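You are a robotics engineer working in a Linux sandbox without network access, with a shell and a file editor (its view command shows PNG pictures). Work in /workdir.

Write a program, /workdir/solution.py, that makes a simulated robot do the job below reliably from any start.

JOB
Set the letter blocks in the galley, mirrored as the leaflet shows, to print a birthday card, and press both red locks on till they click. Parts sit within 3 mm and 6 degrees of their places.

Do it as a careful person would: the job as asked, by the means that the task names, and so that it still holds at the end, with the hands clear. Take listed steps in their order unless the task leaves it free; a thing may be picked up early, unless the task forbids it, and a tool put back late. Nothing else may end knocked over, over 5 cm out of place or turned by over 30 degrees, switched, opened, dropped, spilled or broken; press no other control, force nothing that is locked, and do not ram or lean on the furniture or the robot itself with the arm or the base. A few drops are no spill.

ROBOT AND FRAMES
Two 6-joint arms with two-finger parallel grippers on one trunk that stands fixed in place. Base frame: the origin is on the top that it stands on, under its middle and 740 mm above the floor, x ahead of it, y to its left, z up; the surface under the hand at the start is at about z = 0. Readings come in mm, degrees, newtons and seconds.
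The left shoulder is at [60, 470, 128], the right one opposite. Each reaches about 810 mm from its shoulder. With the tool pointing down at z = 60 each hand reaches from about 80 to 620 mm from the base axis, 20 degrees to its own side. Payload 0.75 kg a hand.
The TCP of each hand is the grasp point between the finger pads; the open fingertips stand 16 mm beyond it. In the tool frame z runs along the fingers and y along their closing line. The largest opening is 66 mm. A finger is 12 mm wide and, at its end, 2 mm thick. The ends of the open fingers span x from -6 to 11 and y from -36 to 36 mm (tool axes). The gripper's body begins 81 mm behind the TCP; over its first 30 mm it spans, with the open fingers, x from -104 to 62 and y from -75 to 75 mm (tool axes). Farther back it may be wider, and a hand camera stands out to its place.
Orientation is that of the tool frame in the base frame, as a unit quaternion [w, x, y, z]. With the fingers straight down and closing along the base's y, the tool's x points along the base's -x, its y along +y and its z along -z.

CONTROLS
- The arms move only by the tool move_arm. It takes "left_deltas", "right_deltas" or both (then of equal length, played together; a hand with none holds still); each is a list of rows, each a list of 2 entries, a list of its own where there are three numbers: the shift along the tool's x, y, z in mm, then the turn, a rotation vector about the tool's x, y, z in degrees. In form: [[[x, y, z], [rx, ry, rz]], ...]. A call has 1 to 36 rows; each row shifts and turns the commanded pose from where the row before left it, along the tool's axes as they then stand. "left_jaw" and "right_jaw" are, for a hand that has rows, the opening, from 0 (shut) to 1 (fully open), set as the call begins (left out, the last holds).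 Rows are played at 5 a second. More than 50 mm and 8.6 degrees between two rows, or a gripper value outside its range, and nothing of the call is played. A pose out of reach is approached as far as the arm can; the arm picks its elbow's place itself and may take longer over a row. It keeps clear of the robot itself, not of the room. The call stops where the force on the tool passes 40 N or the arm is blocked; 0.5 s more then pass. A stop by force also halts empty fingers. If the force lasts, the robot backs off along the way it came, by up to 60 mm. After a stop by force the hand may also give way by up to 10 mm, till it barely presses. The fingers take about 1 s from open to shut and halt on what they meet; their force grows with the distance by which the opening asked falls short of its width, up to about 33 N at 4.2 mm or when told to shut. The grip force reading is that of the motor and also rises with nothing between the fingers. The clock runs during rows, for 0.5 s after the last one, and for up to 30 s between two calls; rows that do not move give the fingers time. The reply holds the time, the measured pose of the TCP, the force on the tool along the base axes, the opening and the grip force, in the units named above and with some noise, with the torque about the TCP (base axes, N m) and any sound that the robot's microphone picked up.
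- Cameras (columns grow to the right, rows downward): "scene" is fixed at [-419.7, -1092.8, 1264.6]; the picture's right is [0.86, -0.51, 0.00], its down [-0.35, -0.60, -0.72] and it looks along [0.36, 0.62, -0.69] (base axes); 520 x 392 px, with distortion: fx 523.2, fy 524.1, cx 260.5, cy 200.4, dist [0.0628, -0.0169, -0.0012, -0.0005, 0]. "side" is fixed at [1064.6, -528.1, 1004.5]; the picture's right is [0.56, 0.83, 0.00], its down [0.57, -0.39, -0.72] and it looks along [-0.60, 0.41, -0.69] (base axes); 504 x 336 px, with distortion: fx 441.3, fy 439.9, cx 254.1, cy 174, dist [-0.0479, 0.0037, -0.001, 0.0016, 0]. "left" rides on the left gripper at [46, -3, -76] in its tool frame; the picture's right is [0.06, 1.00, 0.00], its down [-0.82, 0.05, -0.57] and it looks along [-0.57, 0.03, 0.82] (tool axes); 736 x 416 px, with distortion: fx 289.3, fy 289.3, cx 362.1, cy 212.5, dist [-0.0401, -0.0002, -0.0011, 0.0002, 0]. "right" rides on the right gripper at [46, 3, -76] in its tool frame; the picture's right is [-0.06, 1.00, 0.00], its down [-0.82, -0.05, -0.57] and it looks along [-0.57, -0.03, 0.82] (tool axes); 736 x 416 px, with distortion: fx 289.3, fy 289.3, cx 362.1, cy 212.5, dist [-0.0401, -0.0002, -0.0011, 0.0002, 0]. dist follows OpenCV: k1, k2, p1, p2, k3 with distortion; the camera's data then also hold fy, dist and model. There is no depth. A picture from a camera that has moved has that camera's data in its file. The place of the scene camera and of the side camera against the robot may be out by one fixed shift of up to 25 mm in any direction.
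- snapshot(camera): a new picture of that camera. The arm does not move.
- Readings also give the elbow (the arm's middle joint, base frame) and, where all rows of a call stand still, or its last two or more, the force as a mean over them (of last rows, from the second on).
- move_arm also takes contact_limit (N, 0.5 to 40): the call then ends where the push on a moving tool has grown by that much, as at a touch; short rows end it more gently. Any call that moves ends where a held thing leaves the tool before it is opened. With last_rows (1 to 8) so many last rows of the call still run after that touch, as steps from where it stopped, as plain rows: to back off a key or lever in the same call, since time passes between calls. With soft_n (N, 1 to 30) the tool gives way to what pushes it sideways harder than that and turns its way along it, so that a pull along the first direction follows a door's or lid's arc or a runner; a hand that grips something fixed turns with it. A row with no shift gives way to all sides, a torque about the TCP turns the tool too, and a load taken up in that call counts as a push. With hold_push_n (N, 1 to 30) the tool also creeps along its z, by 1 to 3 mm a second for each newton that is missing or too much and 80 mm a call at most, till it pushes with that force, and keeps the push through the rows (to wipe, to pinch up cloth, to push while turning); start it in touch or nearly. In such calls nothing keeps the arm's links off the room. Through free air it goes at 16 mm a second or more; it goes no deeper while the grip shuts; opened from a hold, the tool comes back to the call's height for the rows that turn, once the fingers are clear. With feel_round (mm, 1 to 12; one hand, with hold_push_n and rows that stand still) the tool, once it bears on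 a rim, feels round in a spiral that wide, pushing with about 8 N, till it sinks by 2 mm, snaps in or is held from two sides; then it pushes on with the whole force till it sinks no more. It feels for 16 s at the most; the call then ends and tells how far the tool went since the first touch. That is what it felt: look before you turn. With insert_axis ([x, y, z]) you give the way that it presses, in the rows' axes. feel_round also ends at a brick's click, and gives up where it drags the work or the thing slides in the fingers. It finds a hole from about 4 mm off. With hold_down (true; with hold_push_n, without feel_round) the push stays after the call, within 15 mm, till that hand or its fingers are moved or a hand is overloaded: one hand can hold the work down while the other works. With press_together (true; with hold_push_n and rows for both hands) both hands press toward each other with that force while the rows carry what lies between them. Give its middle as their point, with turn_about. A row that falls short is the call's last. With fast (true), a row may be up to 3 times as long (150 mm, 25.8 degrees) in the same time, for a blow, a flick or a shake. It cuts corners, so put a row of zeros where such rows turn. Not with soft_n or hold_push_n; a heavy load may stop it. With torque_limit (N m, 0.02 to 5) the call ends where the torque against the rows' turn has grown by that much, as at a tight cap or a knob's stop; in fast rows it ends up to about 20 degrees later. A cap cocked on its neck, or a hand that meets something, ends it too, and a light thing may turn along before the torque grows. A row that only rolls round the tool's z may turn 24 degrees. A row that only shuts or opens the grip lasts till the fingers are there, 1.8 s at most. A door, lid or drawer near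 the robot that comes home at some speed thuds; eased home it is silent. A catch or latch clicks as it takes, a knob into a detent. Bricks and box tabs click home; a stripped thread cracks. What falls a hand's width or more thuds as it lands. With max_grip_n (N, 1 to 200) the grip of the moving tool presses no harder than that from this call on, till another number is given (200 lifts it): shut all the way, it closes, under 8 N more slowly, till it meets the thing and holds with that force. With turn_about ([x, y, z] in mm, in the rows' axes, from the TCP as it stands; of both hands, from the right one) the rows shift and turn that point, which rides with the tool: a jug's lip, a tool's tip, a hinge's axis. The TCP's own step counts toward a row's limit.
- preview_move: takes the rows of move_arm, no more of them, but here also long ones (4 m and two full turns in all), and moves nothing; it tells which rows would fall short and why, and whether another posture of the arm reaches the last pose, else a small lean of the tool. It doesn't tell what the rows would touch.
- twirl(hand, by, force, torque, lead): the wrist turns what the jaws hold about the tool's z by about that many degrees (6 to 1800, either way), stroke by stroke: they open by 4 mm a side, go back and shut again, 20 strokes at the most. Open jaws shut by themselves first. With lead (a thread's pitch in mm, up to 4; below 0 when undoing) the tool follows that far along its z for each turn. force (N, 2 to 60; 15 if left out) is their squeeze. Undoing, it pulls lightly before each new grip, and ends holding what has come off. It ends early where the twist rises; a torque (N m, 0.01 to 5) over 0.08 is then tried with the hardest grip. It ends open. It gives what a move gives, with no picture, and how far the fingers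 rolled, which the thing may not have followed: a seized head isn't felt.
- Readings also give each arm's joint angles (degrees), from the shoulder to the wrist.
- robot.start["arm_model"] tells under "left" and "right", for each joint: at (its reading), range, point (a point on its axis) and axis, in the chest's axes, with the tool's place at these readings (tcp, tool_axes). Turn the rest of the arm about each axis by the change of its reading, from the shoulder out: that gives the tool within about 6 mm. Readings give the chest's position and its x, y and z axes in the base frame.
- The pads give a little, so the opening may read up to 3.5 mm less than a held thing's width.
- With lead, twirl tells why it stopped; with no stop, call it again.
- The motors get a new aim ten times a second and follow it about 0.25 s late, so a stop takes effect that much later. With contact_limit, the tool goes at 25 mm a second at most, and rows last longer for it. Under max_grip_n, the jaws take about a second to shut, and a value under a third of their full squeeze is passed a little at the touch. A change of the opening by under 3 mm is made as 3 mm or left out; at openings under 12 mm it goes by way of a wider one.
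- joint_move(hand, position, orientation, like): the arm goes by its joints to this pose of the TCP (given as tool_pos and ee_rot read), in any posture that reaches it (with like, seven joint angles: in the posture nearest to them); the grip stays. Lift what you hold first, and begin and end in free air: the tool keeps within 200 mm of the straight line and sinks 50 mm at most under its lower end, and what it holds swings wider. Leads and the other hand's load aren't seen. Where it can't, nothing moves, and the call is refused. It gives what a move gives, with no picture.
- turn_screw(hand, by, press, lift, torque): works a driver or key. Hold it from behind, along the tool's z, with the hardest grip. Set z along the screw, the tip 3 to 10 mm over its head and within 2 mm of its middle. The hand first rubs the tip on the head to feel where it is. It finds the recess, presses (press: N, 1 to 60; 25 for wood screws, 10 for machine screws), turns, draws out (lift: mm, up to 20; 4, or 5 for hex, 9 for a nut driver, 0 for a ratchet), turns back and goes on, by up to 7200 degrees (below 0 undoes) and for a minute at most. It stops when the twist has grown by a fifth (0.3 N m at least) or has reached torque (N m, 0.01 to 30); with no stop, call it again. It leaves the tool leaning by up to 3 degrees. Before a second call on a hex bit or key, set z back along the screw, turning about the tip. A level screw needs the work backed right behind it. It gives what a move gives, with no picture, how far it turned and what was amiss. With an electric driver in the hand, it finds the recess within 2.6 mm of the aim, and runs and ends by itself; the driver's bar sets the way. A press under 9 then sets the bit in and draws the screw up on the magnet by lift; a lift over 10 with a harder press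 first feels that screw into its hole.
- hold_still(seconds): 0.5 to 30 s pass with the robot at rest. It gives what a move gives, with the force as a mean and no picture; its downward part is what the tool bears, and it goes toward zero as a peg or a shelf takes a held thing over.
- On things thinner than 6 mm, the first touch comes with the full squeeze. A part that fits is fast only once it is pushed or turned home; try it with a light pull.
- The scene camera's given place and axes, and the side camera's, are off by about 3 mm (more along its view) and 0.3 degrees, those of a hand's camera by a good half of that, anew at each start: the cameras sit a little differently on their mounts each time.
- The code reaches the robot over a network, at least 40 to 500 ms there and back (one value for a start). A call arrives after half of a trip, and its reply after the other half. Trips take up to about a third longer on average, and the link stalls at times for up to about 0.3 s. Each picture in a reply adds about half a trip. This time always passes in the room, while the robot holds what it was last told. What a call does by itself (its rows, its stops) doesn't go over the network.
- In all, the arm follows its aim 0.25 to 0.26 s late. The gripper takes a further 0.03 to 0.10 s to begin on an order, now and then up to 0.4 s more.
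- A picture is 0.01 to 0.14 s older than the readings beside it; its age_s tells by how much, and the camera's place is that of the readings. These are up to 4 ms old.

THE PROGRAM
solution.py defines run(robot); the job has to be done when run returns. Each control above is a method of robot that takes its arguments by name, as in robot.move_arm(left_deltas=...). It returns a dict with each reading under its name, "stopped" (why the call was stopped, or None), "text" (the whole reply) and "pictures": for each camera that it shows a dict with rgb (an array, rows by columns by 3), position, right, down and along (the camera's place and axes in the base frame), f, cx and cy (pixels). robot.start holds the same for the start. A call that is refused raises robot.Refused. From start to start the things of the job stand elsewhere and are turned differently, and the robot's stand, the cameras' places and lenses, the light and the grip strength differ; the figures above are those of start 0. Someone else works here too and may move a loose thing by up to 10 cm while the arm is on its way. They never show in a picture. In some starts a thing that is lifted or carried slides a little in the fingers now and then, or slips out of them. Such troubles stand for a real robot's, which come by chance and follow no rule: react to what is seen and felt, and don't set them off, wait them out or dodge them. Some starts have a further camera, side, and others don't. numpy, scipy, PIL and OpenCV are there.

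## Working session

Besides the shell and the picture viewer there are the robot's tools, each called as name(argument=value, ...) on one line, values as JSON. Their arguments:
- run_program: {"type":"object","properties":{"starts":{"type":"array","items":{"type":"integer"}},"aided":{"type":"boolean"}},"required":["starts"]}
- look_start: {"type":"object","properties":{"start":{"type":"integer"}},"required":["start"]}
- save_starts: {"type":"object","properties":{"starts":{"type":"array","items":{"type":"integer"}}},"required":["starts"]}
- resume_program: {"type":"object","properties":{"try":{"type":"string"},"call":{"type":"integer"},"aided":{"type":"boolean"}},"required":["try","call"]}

Start 0 reads:
time: 0.0
left_tool_pos: [350.8, 29.8, 209.1]
left_ee_rot: [-0.007, 0.004, 1.0, 0.01]
left_wrist_force: [-0.3, -0.5, 0.9]
left_wrist_torque: [0.0, 0.02, -0.01]
left_gripper_width: 66.0
left_finger_force: 0.0
left_joint angles: [56.5, 44.5, 0.0, 24.3, 0.1, 112.7, 56.0]
left_elbow: [198.9, 258.9, 300.0]
right_tool_pos: [331.1, -254.9, 259.3]
right_ee_rot: [-0.008, 0.003, 1.0, -0.006]
right_wrist_force: [0.5, 0.1, 0.6]
right_wrist_torque: [0.01, 0.0, 0.0]
right_gripper_width: 66.0
right_finger_force: 0.1
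right_joint angles: [38.4, -1.5, 0.0, 85.8, 0.0, 96.8, 38.8]
right_elbow: [100.1, -437.8, 429.1]
chest position: [0.1, 0.0, 128.0]
chest axes: [[1.0, -0.0004, 0.0], [0.0004, 1.0, 0.0], [0.0, 0.0, 1.0]]
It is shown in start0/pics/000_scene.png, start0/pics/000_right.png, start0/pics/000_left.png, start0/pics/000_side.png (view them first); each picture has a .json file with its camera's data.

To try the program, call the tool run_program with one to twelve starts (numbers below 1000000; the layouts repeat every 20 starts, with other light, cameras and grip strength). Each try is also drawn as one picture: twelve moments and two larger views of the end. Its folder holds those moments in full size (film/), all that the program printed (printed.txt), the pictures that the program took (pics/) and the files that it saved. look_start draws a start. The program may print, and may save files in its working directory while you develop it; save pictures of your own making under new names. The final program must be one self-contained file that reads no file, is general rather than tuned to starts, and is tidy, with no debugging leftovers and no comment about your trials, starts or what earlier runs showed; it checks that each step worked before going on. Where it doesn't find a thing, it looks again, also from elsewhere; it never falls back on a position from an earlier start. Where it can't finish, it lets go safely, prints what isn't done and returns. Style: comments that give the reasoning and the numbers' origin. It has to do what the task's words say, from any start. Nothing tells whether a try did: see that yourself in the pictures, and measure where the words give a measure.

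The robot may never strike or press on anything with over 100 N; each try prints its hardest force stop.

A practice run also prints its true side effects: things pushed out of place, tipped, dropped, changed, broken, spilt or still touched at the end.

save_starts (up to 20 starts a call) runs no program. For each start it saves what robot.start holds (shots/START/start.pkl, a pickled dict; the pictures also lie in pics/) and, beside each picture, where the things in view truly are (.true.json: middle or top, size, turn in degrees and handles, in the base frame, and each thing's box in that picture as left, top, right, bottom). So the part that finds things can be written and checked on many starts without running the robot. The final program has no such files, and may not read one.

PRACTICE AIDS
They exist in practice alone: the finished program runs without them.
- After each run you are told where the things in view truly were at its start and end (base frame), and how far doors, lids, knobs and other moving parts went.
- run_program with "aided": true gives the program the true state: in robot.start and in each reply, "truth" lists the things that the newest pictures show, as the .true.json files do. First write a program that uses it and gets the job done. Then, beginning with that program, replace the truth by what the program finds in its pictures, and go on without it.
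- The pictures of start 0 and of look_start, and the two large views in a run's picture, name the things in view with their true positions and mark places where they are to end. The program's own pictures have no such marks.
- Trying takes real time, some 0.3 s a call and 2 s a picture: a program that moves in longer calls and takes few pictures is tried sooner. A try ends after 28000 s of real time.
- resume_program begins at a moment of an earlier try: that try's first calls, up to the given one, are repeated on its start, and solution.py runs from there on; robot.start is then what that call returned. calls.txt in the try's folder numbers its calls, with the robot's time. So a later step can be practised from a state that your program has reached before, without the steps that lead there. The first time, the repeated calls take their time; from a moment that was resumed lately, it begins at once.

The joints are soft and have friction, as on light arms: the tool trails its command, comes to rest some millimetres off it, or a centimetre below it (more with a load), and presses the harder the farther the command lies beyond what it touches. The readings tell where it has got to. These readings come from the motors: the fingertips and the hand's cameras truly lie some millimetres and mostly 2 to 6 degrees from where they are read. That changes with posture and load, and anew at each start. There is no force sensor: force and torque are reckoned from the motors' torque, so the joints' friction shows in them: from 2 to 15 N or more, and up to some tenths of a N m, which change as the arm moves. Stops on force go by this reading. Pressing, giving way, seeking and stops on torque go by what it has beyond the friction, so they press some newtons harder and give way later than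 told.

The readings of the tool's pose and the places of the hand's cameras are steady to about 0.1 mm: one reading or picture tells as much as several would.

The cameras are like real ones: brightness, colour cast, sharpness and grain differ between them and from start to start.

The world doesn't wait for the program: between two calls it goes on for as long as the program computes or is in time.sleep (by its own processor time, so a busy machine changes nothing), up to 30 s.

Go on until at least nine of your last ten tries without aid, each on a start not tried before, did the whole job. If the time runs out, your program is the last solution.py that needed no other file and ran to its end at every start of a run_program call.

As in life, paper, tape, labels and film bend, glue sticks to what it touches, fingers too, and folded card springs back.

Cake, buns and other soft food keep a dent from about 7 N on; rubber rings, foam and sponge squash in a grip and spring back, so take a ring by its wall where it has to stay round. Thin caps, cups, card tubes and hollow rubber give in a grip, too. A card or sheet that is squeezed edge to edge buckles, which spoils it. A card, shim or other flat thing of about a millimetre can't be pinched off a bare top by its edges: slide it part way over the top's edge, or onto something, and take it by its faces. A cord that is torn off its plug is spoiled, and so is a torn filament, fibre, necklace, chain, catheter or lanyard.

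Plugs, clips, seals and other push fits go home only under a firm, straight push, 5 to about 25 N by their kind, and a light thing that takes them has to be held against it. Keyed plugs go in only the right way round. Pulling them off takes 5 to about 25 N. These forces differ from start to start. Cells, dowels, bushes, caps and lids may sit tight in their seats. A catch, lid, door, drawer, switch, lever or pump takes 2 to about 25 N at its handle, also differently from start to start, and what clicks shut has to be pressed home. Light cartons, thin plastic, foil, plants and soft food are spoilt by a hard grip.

```bash
cd /workdir; ls -laR . | head -50; cat start0/pics/*.json
```

```text
.:
total 16
drwxr-xr-x  4 agent agent 4096 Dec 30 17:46 .
drwxr-xr-x 22 root  root  4096 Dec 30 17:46 ..
drwxr-xr-x  2 agent agent 4096 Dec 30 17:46 pics
drwxr-xr-x  3 agent agent 4096 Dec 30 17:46 start0

./pics:
total 8
drwxr-xr-x 2 agent agent 4096 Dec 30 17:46 .
drwxr-xr-x 4 agent agent 4096 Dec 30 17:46 ..

./start0:
total 12
drwxr-xr-x 3 agent agent 4096 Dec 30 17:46 .
drwxr-xr-x 4 agent agent 4096 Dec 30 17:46 ..
drwxr-xr-x 2 agent agent 4096 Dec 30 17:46 pics

./start0/pics:
total 1564
drwxr-xr-x 2 agent agent   4096 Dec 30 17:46 .
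drwxr-xr-x 3 agent agent   4096 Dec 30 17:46 ..
-rw-r--r-- 1 agent agent    272 Jan  1  1970 000_left.json
-rw-r--r-- 1 agent agent 421403 Jan  1  1970 000_left.png
-rw-r--r-- 1 agent agent    277 Jan  1  1970 000_right.json
-rw-r--r-- 1 agent agent 489675 Jan  1  1970 000_right.png
-rw-r--r-- 1 agent agent    279 Jan  1  1970 000_scene.json
-rw-r--r-- 1 agent agent 364026 Jan  1  1970 000_scene.png
-rw-r--r-- 1 agent agent    275 Jan  1  1970 000_side.json
-rw-r--r-- 1 agent agent 297019 Jan  1  1970 000_side.png
{"position": [304.5, 26.4, 285.5], "right": [-0.0519, 0.9985, 0.0212], "down": [0.8247, 0.031, 0.5648], "along": [0.5632, 0.0468, -0.825], "f": 289.3, "cx": 362.1, "cy": 212.5, "fy": 289.3, "dist": [-0.0401, -0.0002, -0.0011, 0.0002, 0], "model": "radial", "age_s": 0.051}{"position": [284.8, -249.9, 336.7], "right": [0.0656, 0.9978, -0.0129], "down": [0.8249, -0.047, 0.5632], "along": [0.5614, -0.0476, -0.8262], "f": 289.3, "cx": 362.1, "cy": 212.5, "fy": 289.3, "dist": [-0.0401, -0.0002, -0.0011, 0.0002, 0], "model": "radial", "age_s": 0.057}{"position": [-419.7, -1092.8, 1264.6], "right": [0.8624, -0.5062, 0.0], "down": [-0.3509, -0.5979, -0.7207], "along": [0.3648, 0.6215, -0.6932], "f": 523.2, "cx": 260.5, "cy": 200.4, "fy": 524.1, "dist": [0.0628, -0.0169, -0.0012, -0.0005, 0], "model": "radial", "age_s": 0.037}{"position": [1064.6, -528.1, 1004.5], "right": [0.5623, 0.8269, 0.0], "down": [0.5733, -0.3898, -0.7207], "along": [-0.5959, 0.4052, -0.6933], "f": 441.3, "cx": 254.1, "cy": 174.0, "fy": 439.9, "dist": [-0.0479, 0.0037, -0.001, 0.0016, 0], "model": "radial", "age_s": 0.043}
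```

View /workdir/start0/pics/000_scene.png

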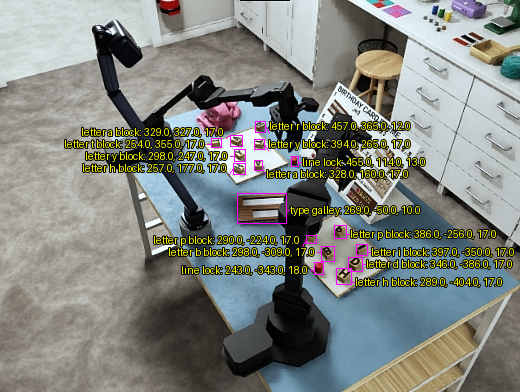

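View /workdir/start0/pics/000_right.png

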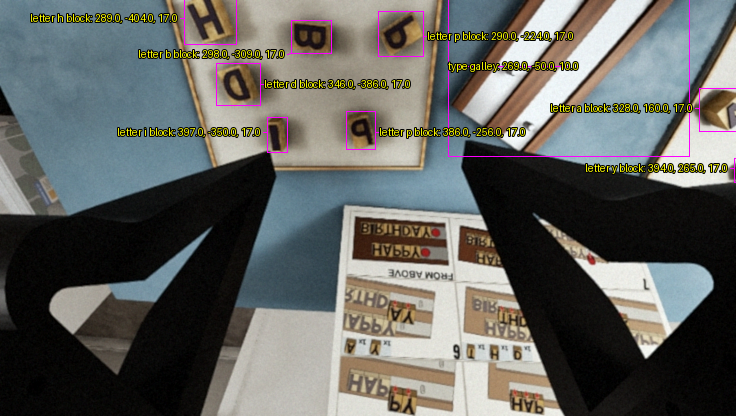

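View /workdir/start0/pics/000_left.png

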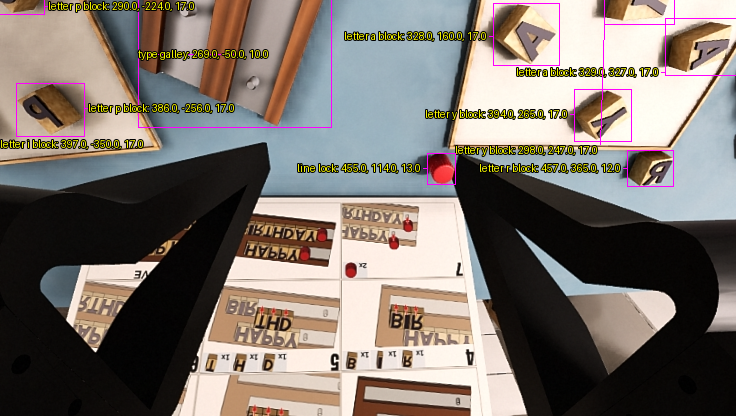

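View /workdir/start0/pics/000_side.png

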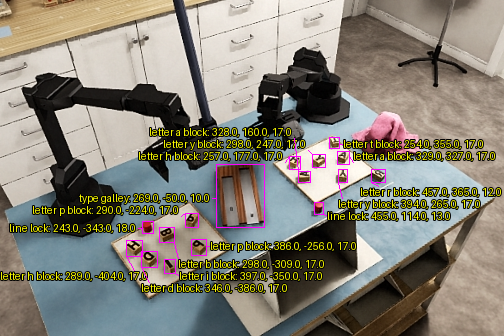

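save_starts(starts=[0,1,2,3,4,5,6,7,8,9,10,11,12,13,14,15,16,17,18,19])

```text
shots/0: start.pkl, pics/000_scene.true.json, pics/000_right.true.json, pics/000_left.true.json, pics/000_side.true.json
shots/1: start.pkl, pics/000_scene.true.json, pics/000_right.true.json, pics/000_left.true.json, pics/000_side.true.json
shots/2: start.pkl, pics/000_scene.true.json, pics/000_right.true.json, pics/000_left.true.json, pics/000_side.true.json
shots/3: start.pkl, pics/000_scene.true.json, pics/000_right.true.json, pics/000_left.true.json, pics/000_side.true.json
shots/4: start.pkl, pics/000_scene.true.json, pics/000_right.true.json, pics/000_left.true.json, pics/000_side.true.json
shots/5: start.pkl, pics/000_scene.true.json, pics/000_right.true.json, pics/000_left.true.json, pics/000_side.true.json
shots/6: start.pkl, pics/000_scene.true.json, pics/000_right.true.json, pics/000_left.true.json, pics/000_side.true.json
shots/7: start.pkl, pics/000_scene.true.json, pics/000_right.true.json, pics/000_left.true.json, pics/000_side.true.json
shots/8: start.pkl, pics/000_scene.true.json, pics/000_right.true.json, pics/000_left.true.json, pics/000_side.true.json
shots/9: start.pkl, pics/000_scene.true.json, pics/000_right.true.json, pics/000_left.true.json, pics/000_side.true.json
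shots/10: start.pkl, pics/000_scene.true.json, pics/000_right.true.json, pics/000_left.true.json, pics/000_side.true.json
shots/11: start.pkl, pics/000_scene.true.json, pics/000_right.true.json, pics/000_left.true.json, pics/000_side.true.json
shots/12: start.pkl, pics/000_scene.true.json, pics/000_right.true.json, pics/000_left.true.json, pics/000_side.true.json
shots/13: start.pkl, pics/000_scene.true.json, pics/000_right.true.json, pics/000_left.true.json, pics/000_side.true.json
shots/14: start.pkl, pics/000_scene.true.json, pics/000_right.true.json, pics/000_left.true.json, pics/000_side.true.json
shots/15: start.pkl, pics/000_scene.true.json, pics/000_right.true.json, pics/000_left.true.json, pics/000_side.true.json
shots/16: start.pkl, pics/000_scene.true.json, pics/000_right.true.json, pics/000_left.true.json, pics/000_side.true.json
shots/17: start.pkl, pics/000_scene.true.json, pics/000_right.true.json, pics/000_left.true.json, pics/000_side.true.json
shots/18: start.pkl, pics/000_scene.true.json, pics/000_right.true.json, pics/000_left.true.json, pics/000_side.true.json
shots/19: start.pkl, pics/000_scene.true.json, pics/000_right.true.json, pics/000_left.true.json, pics/000_side.true.json
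```

```bash
cd /workdir; ls -R shots | head -40; nproc; free -g; python3 -c "import sys,numpy,scipy,cv2,PIL; print(sys.version,numpy.__version__,scipy.__version__,cv2.__version__,PIL.__version__)"; pip list 2>/dev/null
```

```text
shots:
0
1
10
11
12
13
14
15
16
17
18
19
2
3
4
5
6
7
8
9

shots/0:
pics
start.pkl

shots/0/pics:
000_left.json
000_left.png
000_left.true.json
000_right.json
000_right.png
000_right.true.json
000_scene.json
000_scene.png
000_scene.true.json
000_side.json
000_side.png
000_side.true.json

2
               total        used        free      shared  buff/cache   available
Mem:               3           0           3           0           0           3
Swap:              0           0           0
3.13.15 (main, Aug  5 2026, 12:25:43) [GCC 15.3.0] 2.3.5 1.16.1 4.12.0 12.3.0
```

```bash
cd /workdir; cat shots/0/pics/000_scene.true.json; echo; cat shots/0/pics/000_left.true.json; echo; python3 -c "
import pickle,pprint
s=pickle.load(open('shots/0/start.pkl','rb'))
for k,v in s.items():
    if k=='pictures':
        for c,p in v.items(): print(c,{a:(b if a!='rgb' else b.shape) for a,b in p.items()})
    else: print(k,repr(v))
"
```

```text
{"time_s": 0.0, "things": [{"name": "type galley", "centre": [269.0, -50.0, 10.0], "size": [248.0, 120.0, 20.0], "yaw": 154.0, "tilt": 0, "foot_top_z": [0.0, 20.0], "box": [237, 193, 286, 223]}, {"name": "letter h block", "centre": [257.0, 177.0, 17.0], "size": [26.0, 34.0, 23.0], "yaw": 24.0, "tilt": 0, "foot_top_z": [5.0, 28.0], "box": [233, 163, 245, 174]}, {"name": "letter a block", "centre": [329.0, 327.0, 17.0], "size": [28.0, 34.0, 23.0], "yaw": 25.0, "tilt": 0, "foot_top_z": [5.0, 28.0], "box": [230, 135, 242, 146]}, {"name": "letter p block", "centre": [386.0, -256.0, 17.0], "size": [23.0, 34.0, 23.0], "yaw":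 109.0, "tilt": 0, "foot_top_z": [5.0, 28.0], "box": [334, 225, 346, 238]}, {"name": "letter p block", "centre": [290.0, -224.0, 17.0], "size": [23.0, 34.0, 23.0], "yaw": -146.0, "tilt": 0, "foot_top_z": [5.0, 28.0], "box": [306, 235, 316, 243]}, {"name": "letter y block", "centre": [298.0, 247.0, 17.0], "size": [27.0, 34.0, 23.0], "yaw": 8.0, "tilt": 0, "foot_top_z": [5.0, 28.0], "box": [234, 149, 245, 161]}, {"name": "letter b block", "centre": [298.0, -309.0, 17.0], "size": [24.0, 34.0, 23.0], "yaw": 178.0, "tilt": 0, "foot_top_z": [5.0, 28.0], "box": [321, 246, 334, 261]}, {"name": "letter i block", "centre": [397.0, -350.0, 17.0], "size": [12.0, 34.0, 23.0], "yaw": 94.0, "tilt": 0, "foot_top_z": [5.0, 28.0], "box": [356, 244, 367, 255]}, {"name": "letter r block", "centre": [457.0, 365.0, 12.0], "size": [24.0, 34.0, 23.0], "yaw": 100.0, "tilt": 0, "foot_top_z": [0.0, 23.0], "box": [255, 121, 265, 132]}, {"name": "letter t block", "centre": [254.0, 355.0, 17.0], "size": [22.0, 34.0, 23.0], "yaw": -114.0, "tilt": 0, "foot_top_z": [5.0, 28.0], "box": [211, 138, 221, 147]}, {"name": "letter h block", "centre": [289.0, -404.0, 17.0], "size": [26.0, 34.0, 23.0], "yaw": 108.0, "tilt": 0, "foot_top_z": [5.0, 28.0], "box": [336, 268, 351, 284]}, {"name": "letter d block", "centre": [346.0, -386.0, 17.0], "size": [25.0, 34.0, 23.0], "yaw": 107.0, "tilt": 0, "foot_top_z": [5.0, 28.0], "box": [348, 257, 362, 271]}, {"name": "letter a block", "centre": [328.0, 160.0, 17.0], "size": [28.0, 34.0, 23.0], "yaw": 150.0, "tilt": 0, "foot_top_z": [5.0, 28.0], "box": [254, 160, 262, 170]}, {"name": "letter y block", "centre": [394.0, 265.0, 17.0], "size": [27.0, 34.0, 23.0], "yaw": -132.0, "tilt": 0, "foot_top_z": [5.0, 28.0], "box": [254, 139, 264, 149]}, {"name": "line lock", "centre":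 [455.0, 114.0, 13.0], "size": [24.0, 24.0, 26.0], "yaw": 52.0, "tilt": 0, "foot_top_z": [0.0, 26.0], "box": [291, 156, 298, 166]}, {"name": "line lock", "centre": [243.0, -343.0, 18.0], "size": [24.0, 24.0, 26.0], "yaw": 150.0, "tilt": 0, "foot_top_z": [5.0, 31.0], "box": [314, 262, 323, 274]}]}
{"time_s": 0.0, "things": [{"name": "type galley", "centre": [269.0, -50.0, 10.0], "size": [248.0, 120.0, 20.0], "yaw": 154.0, "tilt": 0, "foot_top_z": [0.0, 20.0], "box": [138, -21, 331, 127]}, {"name": "letter h block", "centre": [257.0, 177.0, 17.0], "size": [26.0, 34.0, 23.0], "yaw": 24.0, "tilt": 0, "foot_top_z": [5.0, 28.0]}, {"name": "letter a block", "centre": [329.0, 327.0, 17.0], "size": [28.0, 34.0, 23.0], "yaw": 25.0, "tilt": 0, "foot_top_z": [5.0, 28.0], "box": [665, 18, 736, 75]}, {"name": "letter p block", "centre": [386.0, -256.0, 17.0], "size": [23.0, 34.0, 23.0], "yaw": 109.0, "tilt": 0, "foot_top_z": [5.0, 28.0], "box": [16, 83, 84, 136]}, {"name": "letter p block", "centre": [290.0, -224.0, 17.0], "size": [23.0, 34.0, 23.0], "yaw": -146.0, "tilt": 0, "foot_top_z": [5.0, 28.0], "box": [-5, -7, 44, 14]}, {"name": "letter y block", "centre": [298.0, 247.0, 17.0], "size": [27.0, 34.0, 23.0], "yaw": 8.0, "tilt": 0, "foot_top_z": [5.0, 28.0], "box": [604, -14, 674, 24]}, {"name": "letter b block", "centre": [298.0, -309.0, 17.0], "size": [24.0, 34.0, 23.0], "yaw": 178.0, "tilt": 0, "foot_top_z": [5.0, 28.0]}, {"name": "letter i block", "centre": [397.0, -350.0, 17.0], "size": [12.0, 34.0, 23.0], "yaw": 94.0, "tilt": 0, "foot_top_z": [5.0, 28.0], "box": [-24, 112, -3, 146]}, {"name": "letter r block", "centre": [457.0, 365.0, 12.0], "size": [24.0, 34.0, 23.0], "yaw": 100.0, "tilt": 0, "foot_top_z": [0.0, 23.0], "box": [627, 150, 673, 186]}, {"name": "letter t block",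 "centre": [254.0, 355.0, 17.0], "size": [22.0, 34.0, 23.0], "yaw": -114.0, "tilt": 0, "foot_top_z": [5.0, 28.0]}, {"name": "letter h block", "centre": [289.0, -404.0, 17.0], "size": [26.0, 34.0, 23.0], "yaw": 108.0, "tilt": 0, "foot_top_z": [5.0, 28.0]}, {"name": "letter d block", "centre": [346.0, -386.0, 17.0], "size": [25.0, 34.0, 23.0], "yaw": 107.0, "tilt": 0, "foot_top_z": [5.0, 28.0]}, {"name": "letter a block", "centre": [328.0, 160.0, 17.0], "size": [28.0, 34.0, 23.0], "yaw": 150.0, "tilt": 0, "foot_top_z": [5.0, 28.0], "box": [493, 3, 559, 65]}, {"name": "letter y block", "centre": [394.0, 265.0, 17.0], "size": [27.0, 34.0, 23.0], "yaw": -132.0, "tilt": 0, "foot_top_z": [5.0, 28.0], "box": [574, 89, 631, 141]}, {"name": "line lock", "centre": [455.0, 114.0, 13.0], "size": [24.0, 24.0, 26.0], "yaw": 52.0, "tilt": 0, "foot_top_z": [0.0, 26.0], "box": [427, 153, 455, 184]}, {"name": "line lock", "centre": [243.0, -343.0, 18.0], "size": [24.0, 24.0, 26.0], "yaw": 150.0, "tilt": 0, "foot_top_z": [5.0, 31.0]}]}
stopped None
text 'time: 0.0\nleft_tool_pos: [350.8, 29.8, 209.1]\nleft_ee_rot: [-0.007, 0.004, 1.0, 0.01]\nleft_wrist_force: [-0.3, -0.5, 0.9]\nleft_wrist_torque: [0.0, 0.02, -0.01]\nleft_gripper_width: 66.0\nleft_finger_force: 0.0\nleft_joint angles: [56.5, 44.5, 0.0, 24.3, 0.1, 112.7, 56.0]\nleft_elbow: [198.9, 258.9, 300.0]\nright_tool_pos: [331.1, -254.9, 259.3]\nright_ee_rot: [-0.008, 0.003, 1.0, -0.006]\nright_wrist_force: [0.5, 0.1, 0.6]\nright_wrist_torque: [0.01, 0.0, 0.0]\nright_gripper_width: 66.0\nright_finger_force: 0.1\nright_joint angles: [38.4, -1.5, 0.0, 85.8, 0.0, 96.8, 38.8]\nright_elbow: [100.1, -437.8, 429.1]\nchest position: [0.1, 0.0, 128.0]\nchest axes: [[1.0, -0.0004, 0.0], [0.0004, 1.0, 0.0], [0.0, 0.0, 1.0]]'
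time 0.0
left_tool_pos [350.8, 29.8, 209.1]
left_ee_rot [-0.007, 0.004, 1.0, 0.01]
left_wrist_force [-0.3, -0.5, 0.9]
left_wrist_torque [0.0, 0.02, -0.01]
left_gripper_width 66.0
left_finger_force 0.0
left_joint angles [56.5, 44.5, 0.0, 24.3, 0.1, 112.7, 56.0]
left_elbow [198.9, 258.9, 300.0]
right_tool_pos [331.1, -254.9, 259.3]
right_ee_rot [-0.008, 0.003, 1.0, -0.006]
right_wrist_force [0.5, 0.1, 0.6]
right_wrist_torque [0.01, 0.0, 0.0]
right_gripper_width 66.0
right_finger_force 0.1
right_joint angles [38.4, -1.5, 0.0, 85.8, 0.0, 96.8, 38.8]
right_elbow [100.1, -437.8, 429.1]
chest position [0.1, 0.0, 128.0]
chest axes [[1.0, -0.0004, 0.0], [0.0004, 1.0, 0.0], [0.0, 0.0, 1.0]]
scene {'position': array([ -419.7, -1092.8,  1264.6]), 'right': array([ 0.8624, -0.5062,  0.    ]), 'down': array([-0.3509, -0.5979, -0.7207]), 'along': array([ 0.3648,  0.6215, -0.6932]), 'f': 523.2, 'cx': 260.5, 'cy': 200.4, 'fy': 524.1, 'dist': array([ 0.0628, -0.0169, -0.0012, -0.0005,  0.    ]), 'model': 'radial', 'age_s': 0.037, 'rgb': (392, 520, 3)}
right {'position': array([ 284.8, -249.9,  336.7]), 'right': array([ 0.0656,  0.9978, -0.0129]), 'down': array([ 0.8249, -0.047 ,  0.5632]), 'along': array([ 0.5614, -0.0476, -0.8262]), 'f': 289.3, 'cx': 362.1, 'cy': 212.5, 'fy': 289.3, 'dist': array([-0.0401, -0.0002, -0.0011,  0.0002,  0.    ]), 'model': 'radial', 'age_s': 0.057, 'rgb': (416, 736, 3)}
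left {'position': array([304.5,  26.4, 285.5]), 'right': array([-0.0519,  0.9985,  0.0212]), 'down': array([0.8247, 0.031 , 0.5648]), 'along': array([ 0.5632,  0.0468, -0.825 ]), 'f': 289.3, 'cx': 362.1, 'cy': 212.5, 'fy': 289.3, 'dist': array([-0.0401, -0.0002, -0.0011,  0.0002,  0.    ]), 'model': 'radial', 'age_s': 0.051, 'rgb': (416, 736, 3)}
side {'position': array([1064.6, -528.1, 1004.5]), 'right': array([0.5623, 0.8269, 0.    ]), 'down': array([ 0.5733, -0.3898, -0.7207]), 'along': array([-0.5959,  0.4052, -0.6933]), 'f': 441.3, 'cx': 254.1, 'cy': 174.0, 'fy': 439.9, 'dist': array([-0.0479,  0.0037, -0.001 ,  0.0016,  0.    ]), 'model': 'radial', 'age_s': 0.043, 'rgb': (336, 504, 3)}
arm_model {'left': {'at': [56.54, 44.52, 0.0, 24.26, 0.07, 112.67, 56.05], 'range': [[-175.0, 175.0], [-104.0, 70.0], [0.0, 0.0], [2.0, 178.0], [-175.0, 175.0], [-105.0, 126.0], [-175.0, 175.0]], 'point': [[60.0, 470.0, -48.0], [60.0, 470.0, 0.0], [60.0, 470.0, 0.0], [199.4, 259.1, 172.2], [302.2, 103.6, 244.6], [353.6, 25.8, 280.8], [352.0, 28.0, 176.1]], 'axis': [[0.0, 0.0, -1.0], [0.8342, 0.5514, 0.0], [0.0, 0.0, 0.0], [0.8342, 0.5514, 0.0], [-0.514, 0.7776, -0.3621], [0.8345, 0.551, -0.0012], [0.0149, -0.0204, 0.9997]], 'slides': [False, False, False, False, False, False, False], 'tcp': [350.7, 29.9, 81.1], 'tool_axes': [[-0.9999, 0.0081, 0.0143], [0.0084, 0.9998, 0.0203], [-0.0141, 0.0204, -0.9997]]}, 'right': {'at': [38.43, -1.48, 0.0, 85.84, 0.03, 96.83, 38.76], 'range': [[-175.0, 175.0], [-104.0, 70.0], [0.0, 0.0], [2.0, 178.0], [-175.0, 175.0], [-105.0, 126.0], [-175.0, 175.0]], 'point': [[60.0, -470.0, -48.0], [60.0, -470.0, 0.0], [60.0, -470.0, 0.0], [100.6, -437.8, 301.5], [256.5, -314.1, 321.1], [334.4, -252.3, 331.0], [332.7, -253.6, 226.3]], 'axis': [[0.0, 0.0, 1.0], [-0.6216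, 0.7834, 0.0], [0.0, 0.0, 0.0], [-0.6216, 0.7834, 0.0], [0.7796, 0.6186, 0.0984], [-0.6216, 0.7833, 0.0006], [-0.0166, -0.0124, -0.9998]], 'slides': [False, False, False, False, False, False, False], 'tcp': [331.2, -254.7, 131.3], 'tool_axes': [[-0.9999, 0.0065, 0.0157], [0.0064, 0.9999, -0.0126], [-0.0158, -0.0125, -0.9998]]}}
```

```bash
cd /workdir; mkdir -p v; cat > up.py <<'E'
import sys,cv2
f=sys.argv[1]; s=float(sys.argv[2]); im=cv2.imread(f)
if len(sys.argv)>6:
    x0,y0,x1,y1=map(int,sys.argv[3:7]); im=im[y0:y1,x0:x1]
im=cv2.resize(im,None,fx=s,fy=s,interpolation=cv2.INTER_CUBIC)
if 'r' in sys.argv[-1:]: im=cv2.rotate(im,cv2.ROTATE_180)
cv2.imwrite('v/up.png',im)
E
python3 - <<'E'
import cv2,numpy as np
a=cv2.imread('shots/0/pics/000_right.png');b=cv2.imread('shots/0/pics/000_left.png')
im=np.vstack([cv2.rotate(a,cv2.ROTATE_180),cv2.rotate(b,cv2.ROTATE_180)])
cv2.imwrite('v/a.png',cv2.resize(im,None,fx=2,fy=2,interpolation=cv2.INTER_CUBIC))
ims=[cv2.imread(f'shots/{i}/pics/000_scene.png') for i in range(20)]
for k in range(2):
    t=ims[k*10:k*10+10]+[np.zeros_like(ims[0])]*2
    t=[cv2.resize(x,(520,392)) for x in t]
    cv2.imwrite(f'v/sc{k}.png',np.vstack([np.hstack(t[r*4:r*4+4]) for r in range(3)]))
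print([x.shape for x in ims])
E
```

```text
[(392, 520, 3), (392, 520, 3), (392, 520, 3), (392, 520, 3), (392, 520, 3), (392, 520, 3), (392, 520, 3), (392, 520, 3), (392, 520, 3), (392, 520, 3), (392, 520, 3), (392, 520, 3), (392, 520, 3), (392, 520, 3), (392, 520, 3), (392, 520, 3), (392, 520, 3), (392, 520, 3), (392, 520, 3), (392, 520, 3)]
```

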